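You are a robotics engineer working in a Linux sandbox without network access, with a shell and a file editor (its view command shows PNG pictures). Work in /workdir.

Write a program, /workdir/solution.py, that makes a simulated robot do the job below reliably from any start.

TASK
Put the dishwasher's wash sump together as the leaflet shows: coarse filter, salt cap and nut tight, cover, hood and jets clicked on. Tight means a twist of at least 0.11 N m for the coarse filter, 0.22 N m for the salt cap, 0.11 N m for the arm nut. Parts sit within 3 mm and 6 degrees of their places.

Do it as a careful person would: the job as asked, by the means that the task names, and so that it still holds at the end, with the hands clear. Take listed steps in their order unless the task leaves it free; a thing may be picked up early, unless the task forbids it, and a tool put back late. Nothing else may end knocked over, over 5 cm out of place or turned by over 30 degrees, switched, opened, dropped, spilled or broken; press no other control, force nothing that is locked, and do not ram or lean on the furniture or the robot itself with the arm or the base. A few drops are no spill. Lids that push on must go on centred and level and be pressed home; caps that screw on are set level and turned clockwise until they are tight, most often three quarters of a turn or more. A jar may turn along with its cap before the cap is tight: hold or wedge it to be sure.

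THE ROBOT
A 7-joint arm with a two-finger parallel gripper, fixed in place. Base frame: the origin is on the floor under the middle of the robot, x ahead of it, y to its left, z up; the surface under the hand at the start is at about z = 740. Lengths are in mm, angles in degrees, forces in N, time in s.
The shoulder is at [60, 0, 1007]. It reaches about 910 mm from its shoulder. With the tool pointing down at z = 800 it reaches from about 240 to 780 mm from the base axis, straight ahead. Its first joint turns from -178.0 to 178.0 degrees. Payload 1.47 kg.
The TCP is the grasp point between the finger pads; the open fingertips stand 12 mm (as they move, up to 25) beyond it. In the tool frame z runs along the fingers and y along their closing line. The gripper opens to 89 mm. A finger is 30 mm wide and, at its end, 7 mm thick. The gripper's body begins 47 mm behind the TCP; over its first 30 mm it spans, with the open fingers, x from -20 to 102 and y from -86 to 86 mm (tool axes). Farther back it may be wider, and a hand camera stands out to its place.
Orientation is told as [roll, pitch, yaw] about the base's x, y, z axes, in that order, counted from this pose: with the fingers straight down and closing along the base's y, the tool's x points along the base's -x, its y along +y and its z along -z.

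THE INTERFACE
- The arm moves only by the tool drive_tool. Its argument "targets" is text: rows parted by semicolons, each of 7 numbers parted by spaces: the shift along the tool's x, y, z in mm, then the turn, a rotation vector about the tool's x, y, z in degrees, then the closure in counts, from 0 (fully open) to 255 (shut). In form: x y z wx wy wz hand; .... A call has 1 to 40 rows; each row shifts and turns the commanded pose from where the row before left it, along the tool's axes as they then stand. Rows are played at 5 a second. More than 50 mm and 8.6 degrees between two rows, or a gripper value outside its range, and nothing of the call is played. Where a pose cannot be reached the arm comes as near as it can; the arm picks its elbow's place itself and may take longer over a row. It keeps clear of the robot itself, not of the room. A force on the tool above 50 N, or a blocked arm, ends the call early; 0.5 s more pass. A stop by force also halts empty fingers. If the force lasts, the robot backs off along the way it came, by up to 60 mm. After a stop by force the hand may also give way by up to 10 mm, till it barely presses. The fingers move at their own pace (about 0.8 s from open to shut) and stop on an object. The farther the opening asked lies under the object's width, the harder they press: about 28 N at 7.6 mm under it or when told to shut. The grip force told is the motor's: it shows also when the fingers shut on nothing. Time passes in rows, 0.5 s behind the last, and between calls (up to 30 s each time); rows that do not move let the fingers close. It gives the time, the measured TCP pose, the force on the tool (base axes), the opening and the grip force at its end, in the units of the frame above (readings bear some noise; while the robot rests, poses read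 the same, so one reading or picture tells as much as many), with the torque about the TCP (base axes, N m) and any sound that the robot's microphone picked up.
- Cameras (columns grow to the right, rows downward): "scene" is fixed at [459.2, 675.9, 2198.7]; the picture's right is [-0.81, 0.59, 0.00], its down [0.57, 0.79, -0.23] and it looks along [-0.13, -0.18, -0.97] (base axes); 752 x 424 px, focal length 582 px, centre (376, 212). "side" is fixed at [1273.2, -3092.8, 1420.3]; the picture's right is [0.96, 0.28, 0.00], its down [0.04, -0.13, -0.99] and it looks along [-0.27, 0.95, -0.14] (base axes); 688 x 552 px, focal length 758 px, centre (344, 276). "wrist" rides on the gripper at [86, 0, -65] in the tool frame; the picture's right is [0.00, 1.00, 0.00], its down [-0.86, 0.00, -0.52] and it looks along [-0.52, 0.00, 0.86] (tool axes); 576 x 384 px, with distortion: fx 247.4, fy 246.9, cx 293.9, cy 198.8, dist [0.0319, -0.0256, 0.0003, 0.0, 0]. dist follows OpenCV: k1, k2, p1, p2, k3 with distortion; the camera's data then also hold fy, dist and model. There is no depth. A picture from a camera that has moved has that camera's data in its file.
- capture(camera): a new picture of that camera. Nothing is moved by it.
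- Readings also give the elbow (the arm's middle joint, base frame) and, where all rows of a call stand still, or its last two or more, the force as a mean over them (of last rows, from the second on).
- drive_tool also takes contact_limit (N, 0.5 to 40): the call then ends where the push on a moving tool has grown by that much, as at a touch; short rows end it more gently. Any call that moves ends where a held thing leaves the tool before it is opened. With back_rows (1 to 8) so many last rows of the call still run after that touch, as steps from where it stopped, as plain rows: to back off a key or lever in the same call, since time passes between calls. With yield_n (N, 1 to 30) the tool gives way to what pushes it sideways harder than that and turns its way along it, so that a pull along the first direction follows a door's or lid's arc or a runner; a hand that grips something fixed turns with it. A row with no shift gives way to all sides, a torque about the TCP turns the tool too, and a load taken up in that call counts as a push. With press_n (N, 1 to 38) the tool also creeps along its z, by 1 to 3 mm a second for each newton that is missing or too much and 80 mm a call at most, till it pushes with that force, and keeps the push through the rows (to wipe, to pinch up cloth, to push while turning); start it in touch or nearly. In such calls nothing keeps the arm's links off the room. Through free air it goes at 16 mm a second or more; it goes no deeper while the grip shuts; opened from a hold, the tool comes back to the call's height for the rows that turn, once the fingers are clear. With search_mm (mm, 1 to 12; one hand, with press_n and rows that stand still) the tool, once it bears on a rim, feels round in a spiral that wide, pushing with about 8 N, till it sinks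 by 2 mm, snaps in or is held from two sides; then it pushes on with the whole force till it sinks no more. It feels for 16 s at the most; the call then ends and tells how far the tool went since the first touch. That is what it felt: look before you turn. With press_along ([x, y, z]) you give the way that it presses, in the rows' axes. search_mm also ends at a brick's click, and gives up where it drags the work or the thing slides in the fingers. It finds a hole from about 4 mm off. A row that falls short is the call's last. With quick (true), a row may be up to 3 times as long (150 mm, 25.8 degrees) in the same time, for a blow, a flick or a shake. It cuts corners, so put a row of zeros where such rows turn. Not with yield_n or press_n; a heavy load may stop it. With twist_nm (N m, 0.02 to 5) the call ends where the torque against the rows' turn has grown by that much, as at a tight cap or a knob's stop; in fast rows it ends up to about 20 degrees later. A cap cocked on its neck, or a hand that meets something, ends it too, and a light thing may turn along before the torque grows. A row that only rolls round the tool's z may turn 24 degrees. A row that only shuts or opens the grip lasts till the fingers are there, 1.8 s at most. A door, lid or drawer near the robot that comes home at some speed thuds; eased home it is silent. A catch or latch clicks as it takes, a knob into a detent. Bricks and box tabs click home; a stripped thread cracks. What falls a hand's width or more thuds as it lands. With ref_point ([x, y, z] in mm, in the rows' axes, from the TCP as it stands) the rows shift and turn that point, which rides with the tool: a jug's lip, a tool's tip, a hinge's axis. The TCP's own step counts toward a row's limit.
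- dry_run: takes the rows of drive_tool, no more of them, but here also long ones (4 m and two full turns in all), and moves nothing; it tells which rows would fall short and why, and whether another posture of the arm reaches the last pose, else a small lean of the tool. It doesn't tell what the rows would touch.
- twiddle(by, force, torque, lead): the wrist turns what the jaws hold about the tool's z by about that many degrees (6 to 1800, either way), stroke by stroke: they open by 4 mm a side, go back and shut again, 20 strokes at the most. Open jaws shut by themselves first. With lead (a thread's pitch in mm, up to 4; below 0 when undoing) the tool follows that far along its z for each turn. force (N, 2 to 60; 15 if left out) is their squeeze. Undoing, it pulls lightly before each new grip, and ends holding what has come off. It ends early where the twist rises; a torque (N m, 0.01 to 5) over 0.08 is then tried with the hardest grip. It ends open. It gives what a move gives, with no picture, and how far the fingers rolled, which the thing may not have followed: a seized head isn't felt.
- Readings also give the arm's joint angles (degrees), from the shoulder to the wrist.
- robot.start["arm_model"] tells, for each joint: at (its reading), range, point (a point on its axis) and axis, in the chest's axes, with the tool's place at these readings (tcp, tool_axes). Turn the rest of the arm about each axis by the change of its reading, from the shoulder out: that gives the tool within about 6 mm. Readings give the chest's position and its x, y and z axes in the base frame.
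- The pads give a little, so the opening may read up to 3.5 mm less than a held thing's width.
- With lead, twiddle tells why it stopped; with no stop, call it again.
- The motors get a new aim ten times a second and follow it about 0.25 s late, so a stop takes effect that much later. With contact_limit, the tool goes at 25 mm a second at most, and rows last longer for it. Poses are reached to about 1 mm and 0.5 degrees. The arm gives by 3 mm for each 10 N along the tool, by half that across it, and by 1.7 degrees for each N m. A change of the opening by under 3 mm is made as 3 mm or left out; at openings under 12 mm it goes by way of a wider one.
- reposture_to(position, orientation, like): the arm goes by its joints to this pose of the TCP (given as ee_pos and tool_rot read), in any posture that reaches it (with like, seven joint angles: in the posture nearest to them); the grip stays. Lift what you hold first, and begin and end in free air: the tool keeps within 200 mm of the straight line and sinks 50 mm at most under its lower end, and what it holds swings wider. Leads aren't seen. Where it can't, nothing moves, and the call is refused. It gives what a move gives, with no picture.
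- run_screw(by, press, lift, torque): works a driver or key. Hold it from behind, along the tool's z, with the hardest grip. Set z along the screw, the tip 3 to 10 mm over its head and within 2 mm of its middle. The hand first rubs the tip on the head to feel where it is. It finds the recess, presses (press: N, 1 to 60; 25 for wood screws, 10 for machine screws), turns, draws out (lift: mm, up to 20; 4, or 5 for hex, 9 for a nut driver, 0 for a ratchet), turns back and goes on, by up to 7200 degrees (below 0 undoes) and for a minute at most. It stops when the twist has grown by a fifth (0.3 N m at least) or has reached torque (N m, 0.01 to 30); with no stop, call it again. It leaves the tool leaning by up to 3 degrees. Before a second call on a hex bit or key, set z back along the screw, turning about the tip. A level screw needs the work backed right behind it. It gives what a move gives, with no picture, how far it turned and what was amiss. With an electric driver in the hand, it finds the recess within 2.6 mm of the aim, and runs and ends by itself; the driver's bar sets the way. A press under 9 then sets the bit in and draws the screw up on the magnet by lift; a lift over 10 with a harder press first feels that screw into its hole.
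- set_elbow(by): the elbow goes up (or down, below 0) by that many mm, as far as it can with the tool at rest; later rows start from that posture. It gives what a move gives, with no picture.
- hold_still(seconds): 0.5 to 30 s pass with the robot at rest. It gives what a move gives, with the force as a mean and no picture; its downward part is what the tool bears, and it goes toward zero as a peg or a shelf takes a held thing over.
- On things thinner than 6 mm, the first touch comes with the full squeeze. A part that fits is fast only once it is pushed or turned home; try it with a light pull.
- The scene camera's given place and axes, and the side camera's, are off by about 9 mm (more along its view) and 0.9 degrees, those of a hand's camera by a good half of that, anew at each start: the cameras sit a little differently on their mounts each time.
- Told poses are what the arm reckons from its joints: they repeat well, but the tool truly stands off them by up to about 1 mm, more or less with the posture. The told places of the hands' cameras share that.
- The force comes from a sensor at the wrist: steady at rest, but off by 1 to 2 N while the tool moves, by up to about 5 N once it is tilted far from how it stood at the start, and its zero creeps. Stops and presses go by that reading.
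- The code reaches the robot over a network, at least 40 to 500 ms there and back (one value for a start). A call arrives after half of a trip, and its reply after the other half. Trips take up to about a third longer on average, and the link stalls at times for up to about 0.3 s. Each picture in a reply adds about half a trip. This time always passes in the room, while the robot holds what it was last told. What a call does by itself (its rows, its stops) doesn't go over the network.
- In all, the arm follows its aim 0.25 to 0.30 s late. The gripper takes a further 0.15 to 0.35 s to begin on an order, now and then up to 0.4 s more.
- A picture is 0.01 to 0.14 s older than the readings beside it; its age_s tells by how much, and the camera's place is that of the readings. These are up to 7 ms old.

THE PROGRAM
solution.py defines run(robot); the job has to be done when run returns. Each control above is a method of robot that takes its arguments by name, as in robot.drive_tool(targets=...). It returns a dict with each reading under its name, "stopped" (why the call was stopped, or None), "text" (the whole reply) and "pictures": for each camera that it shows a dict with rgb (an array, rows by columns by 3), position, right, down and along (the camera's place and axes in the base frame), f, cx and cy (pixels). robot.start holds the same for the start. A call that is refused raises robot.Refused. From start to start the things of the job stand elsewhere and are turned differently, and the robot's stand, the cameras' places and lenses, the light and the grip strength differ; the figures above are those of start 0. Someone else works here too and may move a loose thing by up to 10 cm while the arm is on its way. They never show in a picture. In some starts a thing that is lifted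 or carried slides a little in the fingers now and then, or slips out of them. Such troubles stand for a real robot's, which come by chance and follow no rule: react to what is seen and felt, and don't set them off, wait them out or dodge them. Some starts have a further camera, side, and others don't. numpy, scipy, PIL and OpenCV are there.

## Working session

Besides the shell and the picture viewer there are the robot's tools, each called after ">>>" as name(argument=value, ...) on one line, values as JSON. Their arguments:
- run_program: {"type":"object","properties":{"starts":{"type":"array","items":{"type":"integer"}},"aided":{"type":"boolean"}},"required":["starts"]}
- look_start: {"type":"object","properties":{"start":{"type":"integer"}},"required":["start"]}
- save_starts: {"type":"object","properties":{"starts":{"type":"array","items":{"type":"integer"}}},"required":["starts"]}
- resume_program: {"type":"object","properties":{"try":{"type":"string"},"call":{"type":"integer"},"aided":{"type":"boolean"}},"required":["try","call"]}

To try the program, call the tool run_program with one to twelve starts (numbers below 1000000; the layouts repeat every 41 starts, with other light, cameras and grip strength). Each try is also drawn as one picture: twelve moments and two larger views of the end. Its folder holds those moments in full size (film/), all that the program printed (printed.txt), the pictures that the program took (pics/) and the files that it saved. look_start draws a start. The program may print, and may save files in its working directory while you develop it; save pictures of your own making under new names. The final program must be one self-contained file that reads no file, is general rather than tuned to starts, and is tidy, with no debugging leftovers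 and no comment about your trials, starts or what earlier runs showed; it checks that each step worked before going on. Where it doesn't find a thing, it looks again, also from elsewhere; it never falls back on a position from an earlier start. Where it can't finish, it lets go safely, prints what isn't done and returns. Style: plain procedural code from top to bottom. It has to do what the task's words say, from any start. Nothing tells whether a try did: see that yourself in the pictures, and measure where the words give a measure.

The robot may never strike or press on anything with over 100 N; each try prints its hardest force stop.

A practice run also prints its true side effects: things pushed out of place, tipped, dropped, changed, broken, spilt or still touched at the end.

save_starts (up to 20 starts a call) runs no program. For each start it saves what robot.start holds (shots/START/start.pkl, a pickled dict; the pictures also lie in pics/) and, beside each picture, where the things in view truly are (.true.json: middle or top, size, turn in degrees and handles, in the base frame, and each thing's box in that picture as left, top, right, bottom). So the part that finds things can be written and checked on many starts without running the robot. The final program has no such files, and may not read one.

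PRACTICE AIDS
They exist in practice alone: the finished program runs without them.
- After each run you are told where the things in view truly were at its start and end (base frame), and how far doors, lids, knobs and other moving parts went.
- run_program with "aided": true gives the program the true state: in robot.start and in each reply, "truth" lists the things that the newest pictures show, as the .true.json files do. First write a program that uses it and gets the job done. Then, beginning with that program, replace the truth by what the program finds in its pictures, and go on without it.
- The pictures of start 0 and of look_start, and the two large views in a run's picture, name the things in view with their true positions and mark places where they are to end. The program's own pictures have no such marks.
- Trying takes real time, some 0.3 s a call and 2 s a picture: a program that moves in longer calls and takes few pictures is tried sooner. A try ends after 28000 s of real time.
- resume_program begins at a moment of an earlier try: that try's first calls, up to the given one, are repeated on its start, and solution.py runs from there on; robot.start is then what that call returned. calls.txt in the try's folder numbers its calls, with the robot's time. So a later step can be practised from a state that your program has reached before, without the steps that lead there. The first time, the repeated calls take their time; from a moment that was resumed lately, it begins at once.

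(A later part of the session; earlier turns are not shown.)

```bash
cd /workdir; ls; ls src; wc -l src/*; cat mk.sh; cat src/a_head.py src/b_motion.py
```

```text
ba2.pkl
ba2.py
e20.py
e21.py
fit3.pkl
mk.sh
mont.py
mos.py
off.py
old
pics
prof.py
runs
sh.py
shots
solution.py
src
start0
t1.py
t2.py
t3.py
v
x1.py
x2.py
a_head.py
b_motion.py
c_camera.py
d_sump.py
dev.py
e_shapes.py
f_search.py
g_plan.py
g_zhunt.py
h_handle.py
i_steps.py
z_run.py
   81 src/a_head.py
  178 src/b_motion.py
   86 src/c_camera.py
  140 src/d_sump.py
   32 src/dev.py
  157 src/e_shapes.py
  182 src/f_search.py
  162 src/g_plan.py
  169 src/g_zhunt.py
  273 src/h_handle.py
  311 src/i_steps.py
   49 src/z_run.py
 1820 total
cd /workdir && cat src/[a-y]_*.py src/dev.py src/z_run.py $1 > solution.py && python -m pyflakes solution.py 2>/dev/null | grep -v "redefinition\|unused"; python -c "import solution"
"""Assembles the dishwasher's wash sump in the order of its leaflet.

Lengths are in mm, angles in degrees, forces in N.  A tool pose is a position, a heading (the
compass direction of the hand camera's side) and a lean (of the fingers toward that side).
The sump's frame has u toward the leaflet, v along the sump to the left and z up from the table.
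A thing's pose is its foot (the middle of its underside) and its axes.
"""
from functools import lru_cache
from types import SimpleNamespace

import cv2
import numpy as np
from scipy.optimize import least_squares
from scipy.spatial import cKDTree
from scipy.spatial.transform import Rotation

UP = np.array([0.0, 0.0, 1.0])
SHOULDER = np.array([60.0, 0.0, 1007.0])
TABLE_Z = 740.0
FULL_OPENING = 88.7
MAX_SWING = 158.0       # heading against the arm's own bearing that the last joint allows

# Bosses of the sump: u, v, height of the rim, inner radius of the rim.
BOSSES = {
    "bowl": (0.0, 54.9, 43.3, 45.8),
    "pump": (-44.1, -26.3, 33.3, 18.3),
    "valve": (-48.2, -83.4, 31.3, 9.5),
    "salt": (37.8, -75.4, 43.3, 16.8),
    "tower": (33.8, -16.8, 84.1, 13.1),
}

# Half of each part's section, as (radius, height) corners.
PROFILES = {
    "fine filter": ((20.6, 0), (23.8, 0), (23.8, 45.6), (20.8, 45.6)),
    "filter plate": ((24.7, 0), (27, 0), (27, 4.4), (49.3, 4.4), (49.6, 7.3), (27.5, 7), (27.3, 18.9), (24.7, 18.6)),
    "coarse filter": ((16.5, 0), (19, 0), (19.8, 36), (26.8, 36), (26.5, 47.6), (17, 47.6)),
    "check valve": ((0, 0), (8.7, 0), (9, 15.8), (6, 21), (5.6, 31.9), (0, 31.9)),
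    "impeller": ((2, 0), (17.1, 0), (17.1, 1.6), (7, 2), (7, 34), (0, 34)),
    "pump seal": ((22.7, 0), (26.6, 0), (26.6, 3.6), (22.6, 3.6)),
    "valve hood": ((13.3, 0), (16.3, 0), (16.4, 26.1), (14.3, 29), (0, 29), (0, 26), (13.3, 26)),
    "pump cover": ((22, 0), (25.9, 0), (26.1, 22.1), (23.4, 26), (0, 26), (0, 23), (22, 23)),
    "salt seal": ((21.9, 0), (25.6, 0), (25.6, 3.6), (21.8, 3.6)),
    "salt cap": ((22, 0), (25.9, 0), (25.9, 18.2), (24.5, 20), (0, 20), (0, 17), (22, 17)),
    "bearing ring": ((7.6, 0), (14.7, 0), (14.8, 3.6), (7.3, 3.6)),
    "spray arm": ((7.2, 0), (21.7, 0), (21.7, 18), (7.2, 18)),
    "arm nut": ((4, 0), (13.9, 0), (14.1, 15.5), (12.1, 18), (0, 18), (0, 14), (4, 14)),
    "spray jet": ((4.7, 0), (7.7, 0), (8, 12), (4.4, 16), (1.6, 16), (1.8, 10), (4.7, 10)),
}
# Colours against the table's: log brightness, red over blue, green over both.
COLOURS = {
    "fine filter": (0.2, -0.16, 0), "filter plate": (0.3, -0.26, 0), "coarse filter": (-0.32, -0.4, -0.03),
    "check valve": (-0.5, -0.33, -0.02), "impeller": (0.22, -0.19, 0.01), "pump seal": (-0.04, 0.65, -0.32),
    "valve hood": (-0.06, 0.95, 0.06), "pump cover": (0.48, -0.18, 0.01), "salt seal": (0.02, -0.47, 0.47),
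    "salt cap": (-0.05, -1.07, -0.07), "bearing ring": (0.55, -0.16, 0.02), "spray arm": (0.55, -0.26, 0.02),
    "arm nut": (-0.46, -0.22, -0.02), "spray jet": (0.24, 0.66, 0.33),
}
RINGS = ("pump seal", "salt seal", "bearing ring")
REVERSIBLE = RINGS + ("fine filter",)    # the same either way up
REST_HEIGHT = 9.0       # the rings come on a pair of rails
PEGS = (-128.0, 72.0, 128.0)            # along the spray arm, for the jets
NOZZLES = (-100.0, -72.0, -42.0, 42.0, 100.0)

# How a part is gripped: the width between the fingers, the height of their tips over its foot,
# and the height of the point that they hold when it has tipped over.
GRIPS = {
    "fine filter": (47.3, 30, 23), "filter plate": (55, 10, 14), "coarse filter": (53.5, 38.5, 42),
    "check valve": (11.6, 22, 27), "impeller": (13.6, 24, 28), "pump seal": (4, -2, 2), "valve hood": (32.3, 10, 14),
    "pump cover": (51.8, 8, 12), "salt seal": (4, -2, 2), "salt cap": (52, 5, 10), "bearing ring": (29, -2, 2),
    "spray arm": (43.2, 4, 10), "arm nut": (27.6, 6, 9), "spray jet": (15.9, 4, 7),
}
LEAN_RANGE = (-35.0, 62.0)      # beyond it the camera or the wrist would meet the table
SEALS = ("pump seal", "salt seal")
SEAL_LEAN = 35.0        # a soft seal is pinched by its wall, with a corner of the fingers
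CARRY_HEIGHT = 58.0     # clears every loose part, wherever it has been put

W = SimpleNamespace()   # what is known about the robot and the work


class Mishap(Exception):
    """Something went wrong that a fresh look and another try may put right."""


# ---------------------------------------------------------------- moving the arm

def wrap(angle):
    return (angle + 180.0) % 360.0 - 180.0


def unit(vectors):
    return vectors / (np.linalg.norm(vectors, axis=-1, keepdims=True) + 1e-9)


def direction(angle):
    return np.array([np.cos(np.radians(angle)), np.sin(np.radians(angle)), 0.0])


def bearing(point):
    return np.degrees(np.arctan2(point[1] - SHOULDER[1], point[0] - SHOULDER[0]))


def reach(point):
    return np.hypot(point[0] - SHOULDER[0], point[1] - SHOULDER[1])


def tool_axes(heading, lean=0.0):
    """The tool's x, y and z as columns."""
    c, s = np.cos(np.radians(lean)), np.sin(np.radians(lean))
    x, z = c * direction(heading) + s * UP, s * direction(heading) - c * UP
    return np.column_stack([x, np.cross(z, x), z])


def heading_and_lean(axes):
    heading = np.degrees(np.arctan2(axes[0, 1], -axes[1, 1]))
    return heading, np.degrees(np.arctan2(axes[2, 0], -axes[2, 2]))


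def measured_pose():
    turn = Rotation.from_euler("xyz", W.reading["tool_rot"], degrees=True).as_matrix()
    return np.array(W.reading["ee_pos"], float), turn @ np.diag([-1.0, 1.0, -1.0])


def tip_length(opening):
    """How far the fingertips stand beyond the TCP."""
    return np.interp(opening, [0, 16, 26, 37, 47, 58, 68, 78, 89],
                     [24.4, 25.3, 25.2, 24.6, 23.4, 21.6, 19.4, 16.6, 12.5])


def counts(opening):
    return int(np.clip(round(255 * (1 - opening / FULL_OPENING)), 0, 255))


def joint_angles(position, axes):
    """The arm's posture for a pose, with the elbow up, and the distance from shoulder to wrist."""
    x, y, z = axes.T
    flange = position - 247 * z - SHOULDER
    forearm = unit(flange)
    for _ in range(5):
        offset = unit(forearm - (forearm @ z) * z)
        wrist = flange - 76 * offset
        span, outward = np.linalg.norm(wrist), unit(wrist * [1, 1, 0])
        rise = np.arcsin(wrist[2] / span)
        slope = rise - np.arccos(np.clip((span ** 2 + 34716) / (702.4 * span), -1, 1)) - 0.2225
        forearm = np.cos(slope) * outward + np.sin(slope) * UP
    upper = 1.3935 - rise - np.arccos(np.clip((span ** 2 - 34716) / (595.4 * span), -1, 1))
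    left = np.cross(UP, outward)
    return np.degrees([np.arctan2(outward[1], outward[0]), upper, 0, np.pi / 2 - slope - upper,
                       np.arctan2(z @ left, z @ np.cross(left, forearm)), np.arccos(forearm @ z),
                       -np.arctan2(offset @ y, offset @ x)]), span


def in_reach(position, axes, spare=8.0):
    """Whether the arm gets to this pose with its wrist well bent and its joints within range."""
    angles, span = joint_angles(position, axes)
    return (138 + spare < span < 649 - spare and abs(angles[4]) < 108 - spare
            and angles[5] > 8 + spare and abs(angles[6]) < 168 - spare)


def reposture(position, axes, share=1.0):
    """Go to a pose by the joints, that share of the way to the posture with the elbow up."""
    angles = Rotation.from_matrix(axes @ np.diag([-1.0, 1.0, -1.0])).as_euler("xyz", degrees=True)
    like = share * joint_angles(position, axes)[0] + (1 - share) * np.array(W.reading["joint angles"])
    W.reading = W.robot.reposture_to(position=position.tolist(), orientation=angles.tolist(), like=like.tolist())
    W.position, W.axes = position, axes
    check_hold()


def raise_elbow():
    """The elbow drifts sideways as the tool moves about: bring it back up, in stages that keep the tool still."""
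    before = np.inf
    while 12 < abs(W.reading["joint angles"][2]) < before - 5:
        before = abs(W.reading["joint angles"][2])
        try:
            reposture(W.position, W.axes, min(1.0, 18 / before))
        except W.robot.Refused:
            note("REFUSED")
            return
    if abs(W.reading["joint angles"][2]) > 35: note("ELBOW", W.reading["joint angles"])


def check_hold():
    if W.held and W.reading["width"] < 0.55 * W.grip_width:
        kind, W.held = W.held.kind, None
        raise Mishap("the %s slipped out of the fingers" % kind)


def drive(poses, **options):
    """Play a list of (position, axes) as rows; returns why it stopped early, or None."""
    for first in range(0, len(poses), 40):
        rows = []
        for position, axes in poses[first:first + 40]:
            shift = W.axes.T @ (position - W.position)
            turn = Rotation.from_matrix(W.axes.T @ axes).as_rotvec(degrees=True)
            rows.append(" ".join("%.3f" % x for x in [*shift, *turn]) + " %d" % W.closure)
            W.position, W.axes = position, axes
        W.reading = W.robot.drive_tool(targets="; ".join(rows), **options)
        W.heard += str(W.reading.get("heard") or "")
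        if W.reading.get("heard"): note("heard", W.reading["heard"])
        stopped = W.reading["stopped"]
        if stopped:
            if "as was asked" not in stopped: note("STOP", stopped[:70], W.reading["width"], W.reading["ee_pos"], W.reading["wrist_force"])
            W.position, W.axes = measured_pose()
        check_hold()
        if stopped:
            return stopped
    return None


def path_from(start, heading0, lean0, position, heading, lean, step):
    """Poses along a straight line that bends round the robot, with the wrist within its range."""
    heading0 = bearing(start) + wrap(heading0 - bearing(start))
    heading = bearing(position) + wrap(heading - bearing(position))
    swing0, swing = heading0 - bearing(start), heading - bearing(position)
    nearest = min(reach(start), reach(position), 300.0)
    t = np.linspace(0, 1, 201)
    points = start + t[:, None] * (position - start)
    flat = points[:, :2] - SHOULDER[:2]
    points[:, :2] = SHOULDER[:2] + flat * np.maximum(1, nearest / np.hypot(*flat.T))[:, None]
    headings = heading0 + t * (heading - heading0)
    limit = max(abs(swing0), abs(swing), MAX_SWING)
    headings = np.clip(headings, bearing(points.T) - limit, bearing(points.T) + limit)
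    leans = lean0 + t * (lean - lean0)
    cost = np.maximum(np.linalg.norm(np.diff(points, axis=0), axis=1) / step,
                      np.hypot(np.diff(headings), np.diff(leans)) / 7.5)
    cost = np.r_[0, np.cumsum(cost + 1e-9)]
    marks = np.linspace(0, cost[-1], int(np.ceil(cost[-1])) + 1)[1:]
    table = np.column_stack([np.interp(marks, cost, x) for x in (*points.T, headings, leans)])
    return [(row[:3], tool_axes(row[3], row[4])) for row in table]


def move(position, heading=None, lean=None, step=40.0, **options):
    """Move along a line and come to rest; returns why it stopped early, or None."""
    now = heading_and_lean(W.axes)
    poses = path_from(W.position, *now, np.array(position, float), now[0] if heading is None else heading,
                      now[1] if lean is None else lean, step)
    return drive(poses + poses[-1:], **options)


def correct_pose(tolerance):
    """In free air, take out what is left between the pose asked for and the pose reached."""
    goal = W.position, *heading_and_lean(W.axes)
    for _ in range(2):
        position, axes = measured_pose()
        miss, askew = position - goal[0], np.degrees(Rotation.from_matrix(axes.T @ W.axes).magnitude())
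        if np.hypot(*miss[:2]) < tolerance and abs(miss[2]) < 0.7 and askew < 0.6:
            return
        W.position, W.axes = W.position + 0.7 * miss, W.axes if askew < 0.6 else axes
        move(*goal)
    if np.linalg.norm(measured_pose()[0] - goal[0]) > 3:
        raise Mishap("the arm does not reach its pose")


def set_opening(opening):
    W.closure = counts(opening)
    drive([(W.position, W.axes)])
    return W.reading["width"]


def force():
    return np.array(W.reading["wrist_force"], float)
```

```bash
cd /workdir; cat src/c_camera.py src/d_sump.py src/e_shapes.py
```

```text
# ---------------------------------------------------------------- the hand camera

def make_view(picture):
    """A picture with the pose that it was taken from, its colour gradients and its edges."""
    position, axes = measured_pose()
    u, _, vt = np.linalg.svd(np.array([picture["right"], picture["down"], picture["along"]], float))
    view = SimpleNamespace(
        told_axes=u @ vt, told_place=np.array(picture["position"], float), tcp=position, tool=axes,
        focal=np.array([picture["f"], picture["fy"]]), centre=np.array([picture["cx"], picture["cy"]]),
        dist=np.array(picture["dist"], float), opening=W.reading["width"], rgb=picture["rgb"])
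    view.tone = cv2.GaussianBlur(np.sqrt(view.rgb.astype(np.float32) + 5), (0, 0), 0.7)
    view.gx, view.gy = cv2.Scharr(view.tone, -1, 1, 0) / 32, cv2.Scharr(view.tone, -1, 0, 1) / 32
    mask_fingers(view)
    return view


def look():
    return make_view(W.robot.capture(camera="wrist")["pictures"]["wrist"])


def camera(view, mount=None):
    """The camera's true axes (rows) and place; mount is its error: three turns, three shifts."""
    mount = W.mount if mount is None else mount
    turn = cv2.Rodrigues(np.radians(mount[:3]))[0]
    return turn @ view.told_axes, view.told_place + view.told_axes.T @ mount[3:]


def project(view, points, mount=None):
    axes, place = camera(view, mount)
    local = (points - place) @ axes.T
    flat = local[..., :2] / np.maximum(local[..., 2:], 1.0)
    r2 = np.minimum((flat ** 2).sum(-1, keepdims=True), 2.5)
    k1, k2, p1 = view.dist[:3]
    bent = flat * (1 + k1 * r2 + k2 * r2 ** 2 + 2 * p1 * flat[..., 1:]) + p1 * r2 * np.array([0, 1])
    return bent * view.focal + view.centre


def sample(image, pixels):
    flat = pixels.reshape(-1, pixels.shape[-2], 2).astype(np.float32)
    values = cv2.remap(image, flat[..., 0], flat[..., 1], cv2.INTER_LINEAR, borderMode=cv2.BORDER_REPLICATE)
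    return values.reshape(pixels.shape[:-1] + image.shape[2:])


def mask_fingers(view):
    """Mark where the picture shows the room, and there the edges as (cos, sin) of twice their angle."""
    view.clear = np.zeros(view.rgb.shape[:2], np.float32)
    view.clear[3:-3, 3:-3] = 1
    half, tip = view.opening / 2, tip_length(view.opening)
    for side in (-1, 1):
        for x, y0, y1, z0, z1 in ((15.5, -0.8, 8.5, tip + 0.8, tip - 45), (16, 0, 14, tip - 12, tip - 45),
                                  (19, 0, 24, tip - 30, tip - 60), (21, 6, 38, tip - 45, tip - 80)):
            corners = np.array([[a, side * (half + b), c] for a in (-x, x) for b in (y0, y1) for c in (z0, z1)])
            pixels = project(view, view.tcp + corners @ view.tool.T)
            cv2.fillConvexPoly(view.clear, cv2.convexHull(np.round(pixels).astype(np.int32)), 0)
    xx, yy, xy = (view.gx ** 2).sum(2), (view.gy ** 2).sum(2), (view.gx * view.gy).sum(2)
    scale = view.clear / (xx + yy + 4 * np.median(xx + yy))
    view.edges = np.dstack([(yy - xx) * scale, -2 * xy * scale, view.clear])


def pose_to_see(target, distance, heading, lean):
    """Where the TCP has to be for the camera to look at the target from that distance."""
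    local = np.array([86.0, 0.0, -65.0]) + distance * np.array([-0.518, 0.0, 0.856])
    return np.asarray(target, float) - tool_axes(heading, lean) @ local


def find_edges(view, points, tangents, outward, sign, span):
    """The strongest edge across each projected model point, within span pixels.

    sign is +1 where the picture gets brighter outward, -1 where it gets darker, 0 for any change.
    Returns the edge pixels, their normals and their strengths (0 where there is none)."""
    pixels = project(view, points)
    along = project(view, points + 0.1 * tangents) - pixels
    normals = along[:, ::-1] * [1, -1] / (np.linalg.norm(along, axis=1, keepdims=True) + 1e-9)
    normals *= np.where(((project(view, points + 0.1 * outward) - pixels) * normals).sum(1) < 0, -1, 1)[:, None]
    steps = np.arange(-span, span + 0.01, 0.25)
    line = pixels[:, None] + steps[:, None] * normals[:, None]
    slope = sample(view.gx, line) * normals[:, None, :1] + sample(view.gy, line) * normals[:, None, 1:]
    sign = np.broadcast_to(sign, len(points))[:, None]
    slope = np.where(sign == 0, np.sqrt((slope ** 2).mean(-1)), sign * slope.mean(-1))
    best, peak = slope.argmax(1), slope.max(1)
    weights = np.maximum(0, slope - 0.7 * peak[:, None]) * (abs(steps - steps[best][:, None]) < 1.6)
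    offset = (weights * steps).sum(1) / (weights.sum(1) + 1e-9)
    valid = (best > 0) & (best < len(steps) - 1) & (peak > 0.1) & (sample(view.clear, line).min(1) > 0.5)
    return pixels + offset[:, None] * normals, normals, peak * valid


# ---------------------------------------------------------------- the sump

def on_sump(u, v, z=0.0, sump=None):
    """A point of the sump's frame in the base frame; sump is x, y, table height and turn."""
    sump = W.sump if sump is None else sump
    u, v, z = (np.asarray(a, float)[..., None] for a in (u, v, z))
    return sump[:3] + u * direction(sump[3]) + v * direction(sump[3] + 90) + z * UP


def in_sump(point):
    offset = np.asarray(point, float) - W.sump[:3]
    return np.stack([offset @ direction(W.sump[3]), offset @ direction(W.sump[3] + 90), offset[..., 2]], -1)


def circle_response(view, grid, radius, cell):
    """How well a circle that is darker inside fits at each point of a level grid."""
    pixels = project(view, grid)
    grey = cv2.GaussianBlur(sample(view.tone.mean(2), pixels), (0, 0), 0.6)
    gx, gy = cv2.Scharr(grey, -1, 1, 0) / 32, cv2.Scharr(grey, -1, 0, 1) / 32
    weight = (sample(view.clear, pixels) > 0.5) / (np.hypot(gx, gy) + 0.25)
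    size = int(radius / cell) + 3
    y, x = np.mgrid[-size:size + 1, -size:size + 1]
    distance = np.hypot(x, y) + 1e-6
    ring = np.exp(-0.5 * ((distance - radius / cell) / 0.6) ** 2)
    ring /= ring.sum()
    return (cv2.filter2D(gx * weight, -1, ring * x / distance) + cv2.filter2D(gy * weight, -1, ring * y / distance))


def detect_sump(view):
    """The best place for the pattern of the sump's four rims in one picture, and its score."""
    cell = 2.0
    corner = np.array([-100.0, -500.0])
    grid = np.stack(np.meshgrid(corner[0] + cell * np.arange(500), corner[1] + cell * np.arange(700), [0.0]), -1)[:, :, 0]
    rims = [BOSSES[name] for name in ("bowl", "pump", "valve", "salt")]
    maps = [circle_response(view, grid + (TABLE_Z + z) * UP, r, cell).astype(np.float32) for _, _, z, r in rims]
    maps = [cv2.dilate(m, np.ones((2, 2), np.uint8)) for m in maps]
    best = (-1.0, None)
    for turn in np.arange(-180.0, 180.0, 2.0):
        total = 0
        for (u, v, _, _), response in zip(rims, maps):
            dx, dy, _ = (u * direction(turn) + v * direction(turn + 90)) / cell
            total = total + cv2.warpAffine(response, np.array([[1, 0, -dx], [0, 1, -dy]]), response.shape[::-1])
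        row, column = np.unravel_index(total.argmax(), total.shape)
        if total[row, column] / 4 > best[0]:
            best = (total[row, column] / 4, np.array([*grid[row, column, :2], TABLE_Z, turn]))
    return best


def rim_points(names, sump):
    """Points round the named rims, with their tangents, outward directions and edge signs."""
    angles = np.arange(0, 360, 7.5)
    outward = np.tile(np.column_stack([np.cos(np.radians(angles)), np.sin(np.radians(angles)), 0 * angles]), (len(names), 1))
    u, v, z, radius = np.repeat([BOSSES[name] for name in names], len(angles), axis=0).T
    signs = np.repeat([name != "tower" for name in names], len(angles)).astype(int)
    return on_sump(u, v, z, sump) + radius[:, None] * outward, np.cross(UP, outward), outward, signs


def calibrate(views, spans):
    """Fit the camera's mount and the sump's pose to the rims; returns the share of edges that agree."""
    names = list(BOSSES)
    for span in spans:
        points, tangents, outward, signs = rim_points(names, W.sump)
        edges = [find_edges(view, points, tangents, outward, signs, span) for view in views]

        def errors(x):
            model = rim_points(names, x[6:])[0]
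            parts = [((project(view, model, x[:6]) - pixels) * normals).sum(1)[strength > 0]
                     for view, (pixels, normals, strength) in zip(views, edges)]
            return np.concatenate(parts + [x[:3] / 1.5, x[3:6] / 15, np.full(3000, x[8] - TABLE_Z)])

        fit = least_squares(errors, np.r_[W.mount, W.sump], loss="cauchy", f_scale=max(0.4, span / 6), max_nfev=15)
        W.mount, W.sump = fit.x[:6], fit.x[6:]
    return (abs(fit.fun[:-3006]) < 0.6).sum() / (len(views) * len(points))


def align_views(views):
    """A first mount and sump pose that explain where each picture puts the sump; False if they disagree."""
    rims = np.array(list(BOSSES.values())).T[:3]
    seen = [(view, project(view, on_sump(*rims, sump))) for view, (score, sump) in zip(views, map(detect_sump, views))
            if score > 0.3 and np.linalg.norm(sump[:2] - W.sump[:2]) < 40 and abs(wrap(sump[3] - W.sump[3])) < 12]
    if len(seen) < 4:
        return False

    def errors(x):
        parts = [(project(view, on_sump(*rims, x[6:]), x[:6]) - pixels).ravel() for view, pixels in seen]
        return np.concatenate(parts + [x[:3] / 0.3, x[3:6] / 2, [(x[8] - TABLE_Z) * 3]])

    fit = least_squares(errors, np.r_[W.mount, W.sump], loss="soft_l1")
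    W.mount, W.sump = fit.x[:6], fit.x[6:]
    return True


def find_sump():
    """Look over the table until the sump shows, then walk round it; returns the views of that walk."""
    first = bearing(W.position)
    reposture(SHOULDER + 400 * direction(first) + 70 * UP, tool_axes(first, 31))
    best = (-1.0, None)
    for distance, angle in ((450, 25), (450, -10), (450, 55), (350, 10), (550, 40), (400, -45), (400, 85), (500, 0)):
        move(SHOULDER + distance * direction(angle) + 50 * UP, angle, 31)
        raise_elbow()
        best = max(best, detect_sump(look()), key=lambda found: found[0])
        note("sump score", best)
        if best[0] > 0.45 or (angle >= 40 and best[0] > 0.35):
            W.sump, best, views = best[1], (-1.0, None), []
            for swing, lean, distance in ((0, 0, 260), (-70, 25, 220), (-140, 0, 250), (-40, -10, 260),
                                          (70, 25, 220), (130, 0, 250)):
                heading = bearing(W.sump) + swing
                move(pose_to_see(on_sump(0, -10, 45), distance, heading, lean), heading, lean)
                raise_elbow()
                views.append(look())
            if align_views(views) and calibrate(views, (4, 3, 2, 1.5)) > 0.4:
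                return views
            W.mount = np.zeros(6)
    raise Mishap("the sump was not found")


def measure_sump(views):
    """Look at the sump from close by, to learn its pose and how the camera truly sits on the hand."""
    for u, v, z, heading in ((-15, 70, 90, 130), (10, 85, 90, 70), (50, -17, 150, 0), (-55, -40, 85, 0),
                             (45, -105, 90, -60), (-50, -70, 85, -125)):
        travel(on_sump(u, v, z), W.sump[3] + heading, 0)
        views.append(look())
    for view in views:
        mask_fingers(view)
    agreement = calibrate(views, (3, 2, 1.5, 1.5))
    note("sump", W.sump.round(2), "mount", W.mount.round(2), "agreement", agreement)
    if agreement < 0.3:
        raise Mishap("the sump's rims could not be measured")


def find_rim(boss, view):
    """The middle of a boss's rim, where this picture shows it."""
    points, tangents, outward, signs = rim_points([boss], W.sump)
    shift = np.zeros(3)
    for span in (3, 2, 1.5):
        found, normals, strength = find_edges(view, points + shift, tangents, outward, signs, span)
        shift[:2] = least_squares(lambda x: np.r_[((project(view, points + [*x, 0]) - found) * normals).sum(1)[strength > 0], x / 2],
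                                  shift[:2], loss="cauchy", f_scale=0.5).x
    return on_sump(*BOSSES[boss][:3]) + shift

# ---------------------------------------------------------------- matching shapes to pictures

def turned(angle, axis=UP):
    return cv2.Rodrigues(np.radians(angle) * np.asarray(axis, float))[0]


def make_thing(kind, foot, axes=np.eye(3)):
    return SimpleNamespace(kind=kind, foot=np.array(foot, float), axes=axes)


def size_of(kind):
    """A part's largest radius and its height."""
    return np.max(PROFILES[kind], axis=0)


def middle(thing):
    return thing.foot + size_of(thing.kind)[1] / 2 * thing.axes[:, 2]


def tilt_of(thing):
    return np.degrees(np.arccos(np.clip(thing.axes[2, 2], -1, 1)))


def azimuth(vector):
    return np.degrees(np.arctan2(vector[1], vector[0]))


def swung(thing, turn):
    """The thing as it would be after that turn about its middle."""
    return make_thing(thing.kind, middle(thing) + turn @ (thing.foot - middle(thing)), turn @ thing.axes)


def flipped(thing):
    return swung(thing, turned(180, thing.axes[:, 0]))


def circle(radius, height, count, x=0.0):
    """Points on a level circle, and their tangents."""
    angles = np.linspace(0, 2 * np.pi, count, endpoint=False)
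    outward = np.column_stack([np.cos(angles), np.sin(angles), 0 * angles])
    return radius * outward + [x, 0, height], np.cross(UP, outward)


@lru_cache(maxsize=None)
def section(kind):
    """The inside of a part's half section, as a picture with 4 pixels to the mm."""
    inside = np.zeros((260, 260), np.uint8)
    cv2.fillPoly(inside, [np.round((np.array(PROFILES[kind]) + [0, 2]) * 64).astype(np.int32)], 1, shift=4)
    inside[:, :2] = inside[:, 2:3]
    return cv2.erode(inside, np.ones((3, 3), np.uint8))


def shows(kind, points, sight):
    """Which points of a part its own body does not hide from an eye in that direction."""
    ray = points[:, None] + sight * np.arange(0.7, 2 * max(size_of(kind)), 1.0)[:, None]
    rows, columns = (ray[..., 2] + 2) * 4 + 0.5, np.hypot(ray[..., 0], ray[..., 1]) * 4 + 0.5
    return ~section(kind)[np.clip(rows.astype(int), 0, 259), np.clip(columns.astype(int), 0, 259)].any(1)


@lru_cache(maxsize=None)
def round_outline(kind, slope, distance):
    """What an eye toward +x sees of a round part: edge points, their tangents and surface points."""
    radius, height = size_of(kind)
    sight = np.array([np.cos(np.radians(slope)), 0, np.sin(np.radians(slope))])
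    eye = height / 2 * UP + distance * sight
    corners, edges, skin = np.array(PROFILES[kind], float), [], []
    for (r, z), (dr, dz) in zip(corners, np.roll(corners, -1, axis=0) - corners):
        if r > 0:
            edges.append(circle(r, z, int(np.clip(2 * r, 12, 48))))
        cosine = (dz * r + dr * (eye[2] - z)) / (dz * eye[0] + 1e-9)
        if dz > 3 and r > 0 and abs(cosine) < 1:
            for side in (-1, 1):
                outward = np.array([cosine, side * np.sqrt(1 - cosine ** 2), 0])
                steps = np.linspace(0, 1, int(dz / 3) + 2)[1:-1, None]
                edges.append(((r + steps * dr) * outward + (z + steps * dz) * UP,
                              np.tile((dr * outward + dz * UP) / np.hypot(dr, dz), (len(steps), 1))))
        if r + dr / 2 > 2 and dz >= -0.5:
            skin.append(circle(r + dr / 2, z + dz / 2, 16)[0])
    points, tangents = (np.concatenate(column) for column in zip(*edges))
    skin = np.concatenate(skin)
    seen = shows(kind, points, unit(eye - points)[:, None])
    return points[seen], tangents[seen], skin[shows(kind, skin, unit(eye - skin)[:, None])]


@lru_cache(maxsize=None)
def blade_outline():
    """Edge points and tangents of the spray arm's blades, nozzles and pegs."""
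    x = np.r_[-136:-25:4.0, 28:137:4.0]
    edges = [(np.column_stack([x, side * (20.3 - 0.0636 * abs(x)), 0 * x + 16]),
              np.column_stack([1 + 0 * x, -side * 0.0636 * np.sign(x), 0 * x])) for side in (-1, 1)]
    edges += [circle(1.8, 16, 8, x) for x in NOZZLES] + [circle(4.3, 24, 14, x) for x in PEGS]
    return tuple(np.concatenate(column) for column in zip(*edges))


def outline(thing, view):
    """The thing's edge points, their tangents and its surface points that face the view."""
    eye = (camera(view)[1] - middle(thing)) @ thing.axes
    slope = np.degrees(np.arctan2(eye[2], np.hypot(*eye[:2])))
    shape = round_outline(thing.kind, min(2 * round(slope / 2), 89), 1.2 ** round(np.log(np.linalg.norm(eye)) / np.log(1.2)))
    facing = thing.axes @ turned(np.degrees(np.arctan2(eye[1], eye[0])))
    points, tangents, skin = (part @ facing.T for part in shape)
    if thing.kind == "spray arm":
        on_top = points @ thing.axes[:, 2] > 9
        points, tangents = (np.concatenate([hub[on_top], blade @ thing.axes.T])
                            for hub, blade in zip((points, tangents), blade_outline()))
    if hasattr(thing, "shown"):
        keep = thing.shown(points @ thing.axes)
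        points, tangents = points[keep], tangents[keep]
    return thing.foot + points, tangents, thing.foot + skin


def shifted_pixels(view, points, shifts):
    pixels = project(view, points)
    slopes = np.stack([project(view, points + step) - pixels for step in np.eye(3)])
    return pixels + (shifts @ slopes.reshape(3, -1)).reshape(len(shifts), -1, 2)


def edge_score(thing, views, shifts=np.zeros((1, 3))):
    """How well the pictures' edges follow the thing's outline (1 at best), for each shift of it."""
    total = seen = count = 0
    for view in views:
        points, tangents, _ = outline(thing, view)
        along = project(view, points + 0.1 * tangents) - project(view, points)
        angle = 2 * np.arctan2(along[:, 1], along[:, 0])
        values = sample(view.edges, shifted_pixels(view, points, shifts))
        total = total + values[..., 0] @ np.cos(angle) + values[..., 1] @ np.sin(angle)
        seen, count = seen + values[..., 2].sum(1), max(count, len(points))
    return total / np.maximum(seen + 0.1 * count, 0.5 * count)


def level_shifts(span, step):
    u, v = np.meshgrid(*2 * [np.arange(-span, span + 0.01, step)])
    return on_sump(u.ravel(), v.ravel()) - W.sump[:3]


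def refine(thing, views, shifts, turns=(), spans=(2.5, 1.5, 1.5)):
    """Fit the thing's pose to the pictures' edges, along and about the given directions only."""
    twists = np.array([[*shift, 0, 0, 0] for shift in shifts] + [[0, 0, 0, *np.radians(turn)] for turn in turns])
    for span in spans:
        centre, rows, errors = middle(thing), [], []
        for view in views:
            points, tangents, _ = outline(thing, view)
            found, normals, strength = find_edges(view, points, tangents, UP, 0, span)
            pixels, good = project(view, points), strength > 0.15
            moved = points + twists[:, None, :3] + np.cross(twists[:, None, 3:], points - centre)
            rows.append(((project(view, moved) - pixels) * normals).sum(2).T[good])
            errors.append(((found - pixels) * normals).sum(1)[good])
        rows, errors, step = np.concatenate(rows), np.concatenate(errors), np.zeros(len(twists))
        for _ in range(6):
            weighted = rows.T / (1 + ((errors - rows @ step) / (0.3 * span)) ** 2)
            step = np.linalg.solve(weighted @ rows + 0.3 * np.eye(len(twists)), weighted @ errors)
        shift, turn = np.split(step @ twists, 2)
        turn = cv2.Rodrigues(turn)[0]
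        thing.foot, thing.axes = centre + shift + turn @ (thing.foot - centre), turn @ thing.axes
    thing.score = edge_score(thing, views)[0]
    return thing
```

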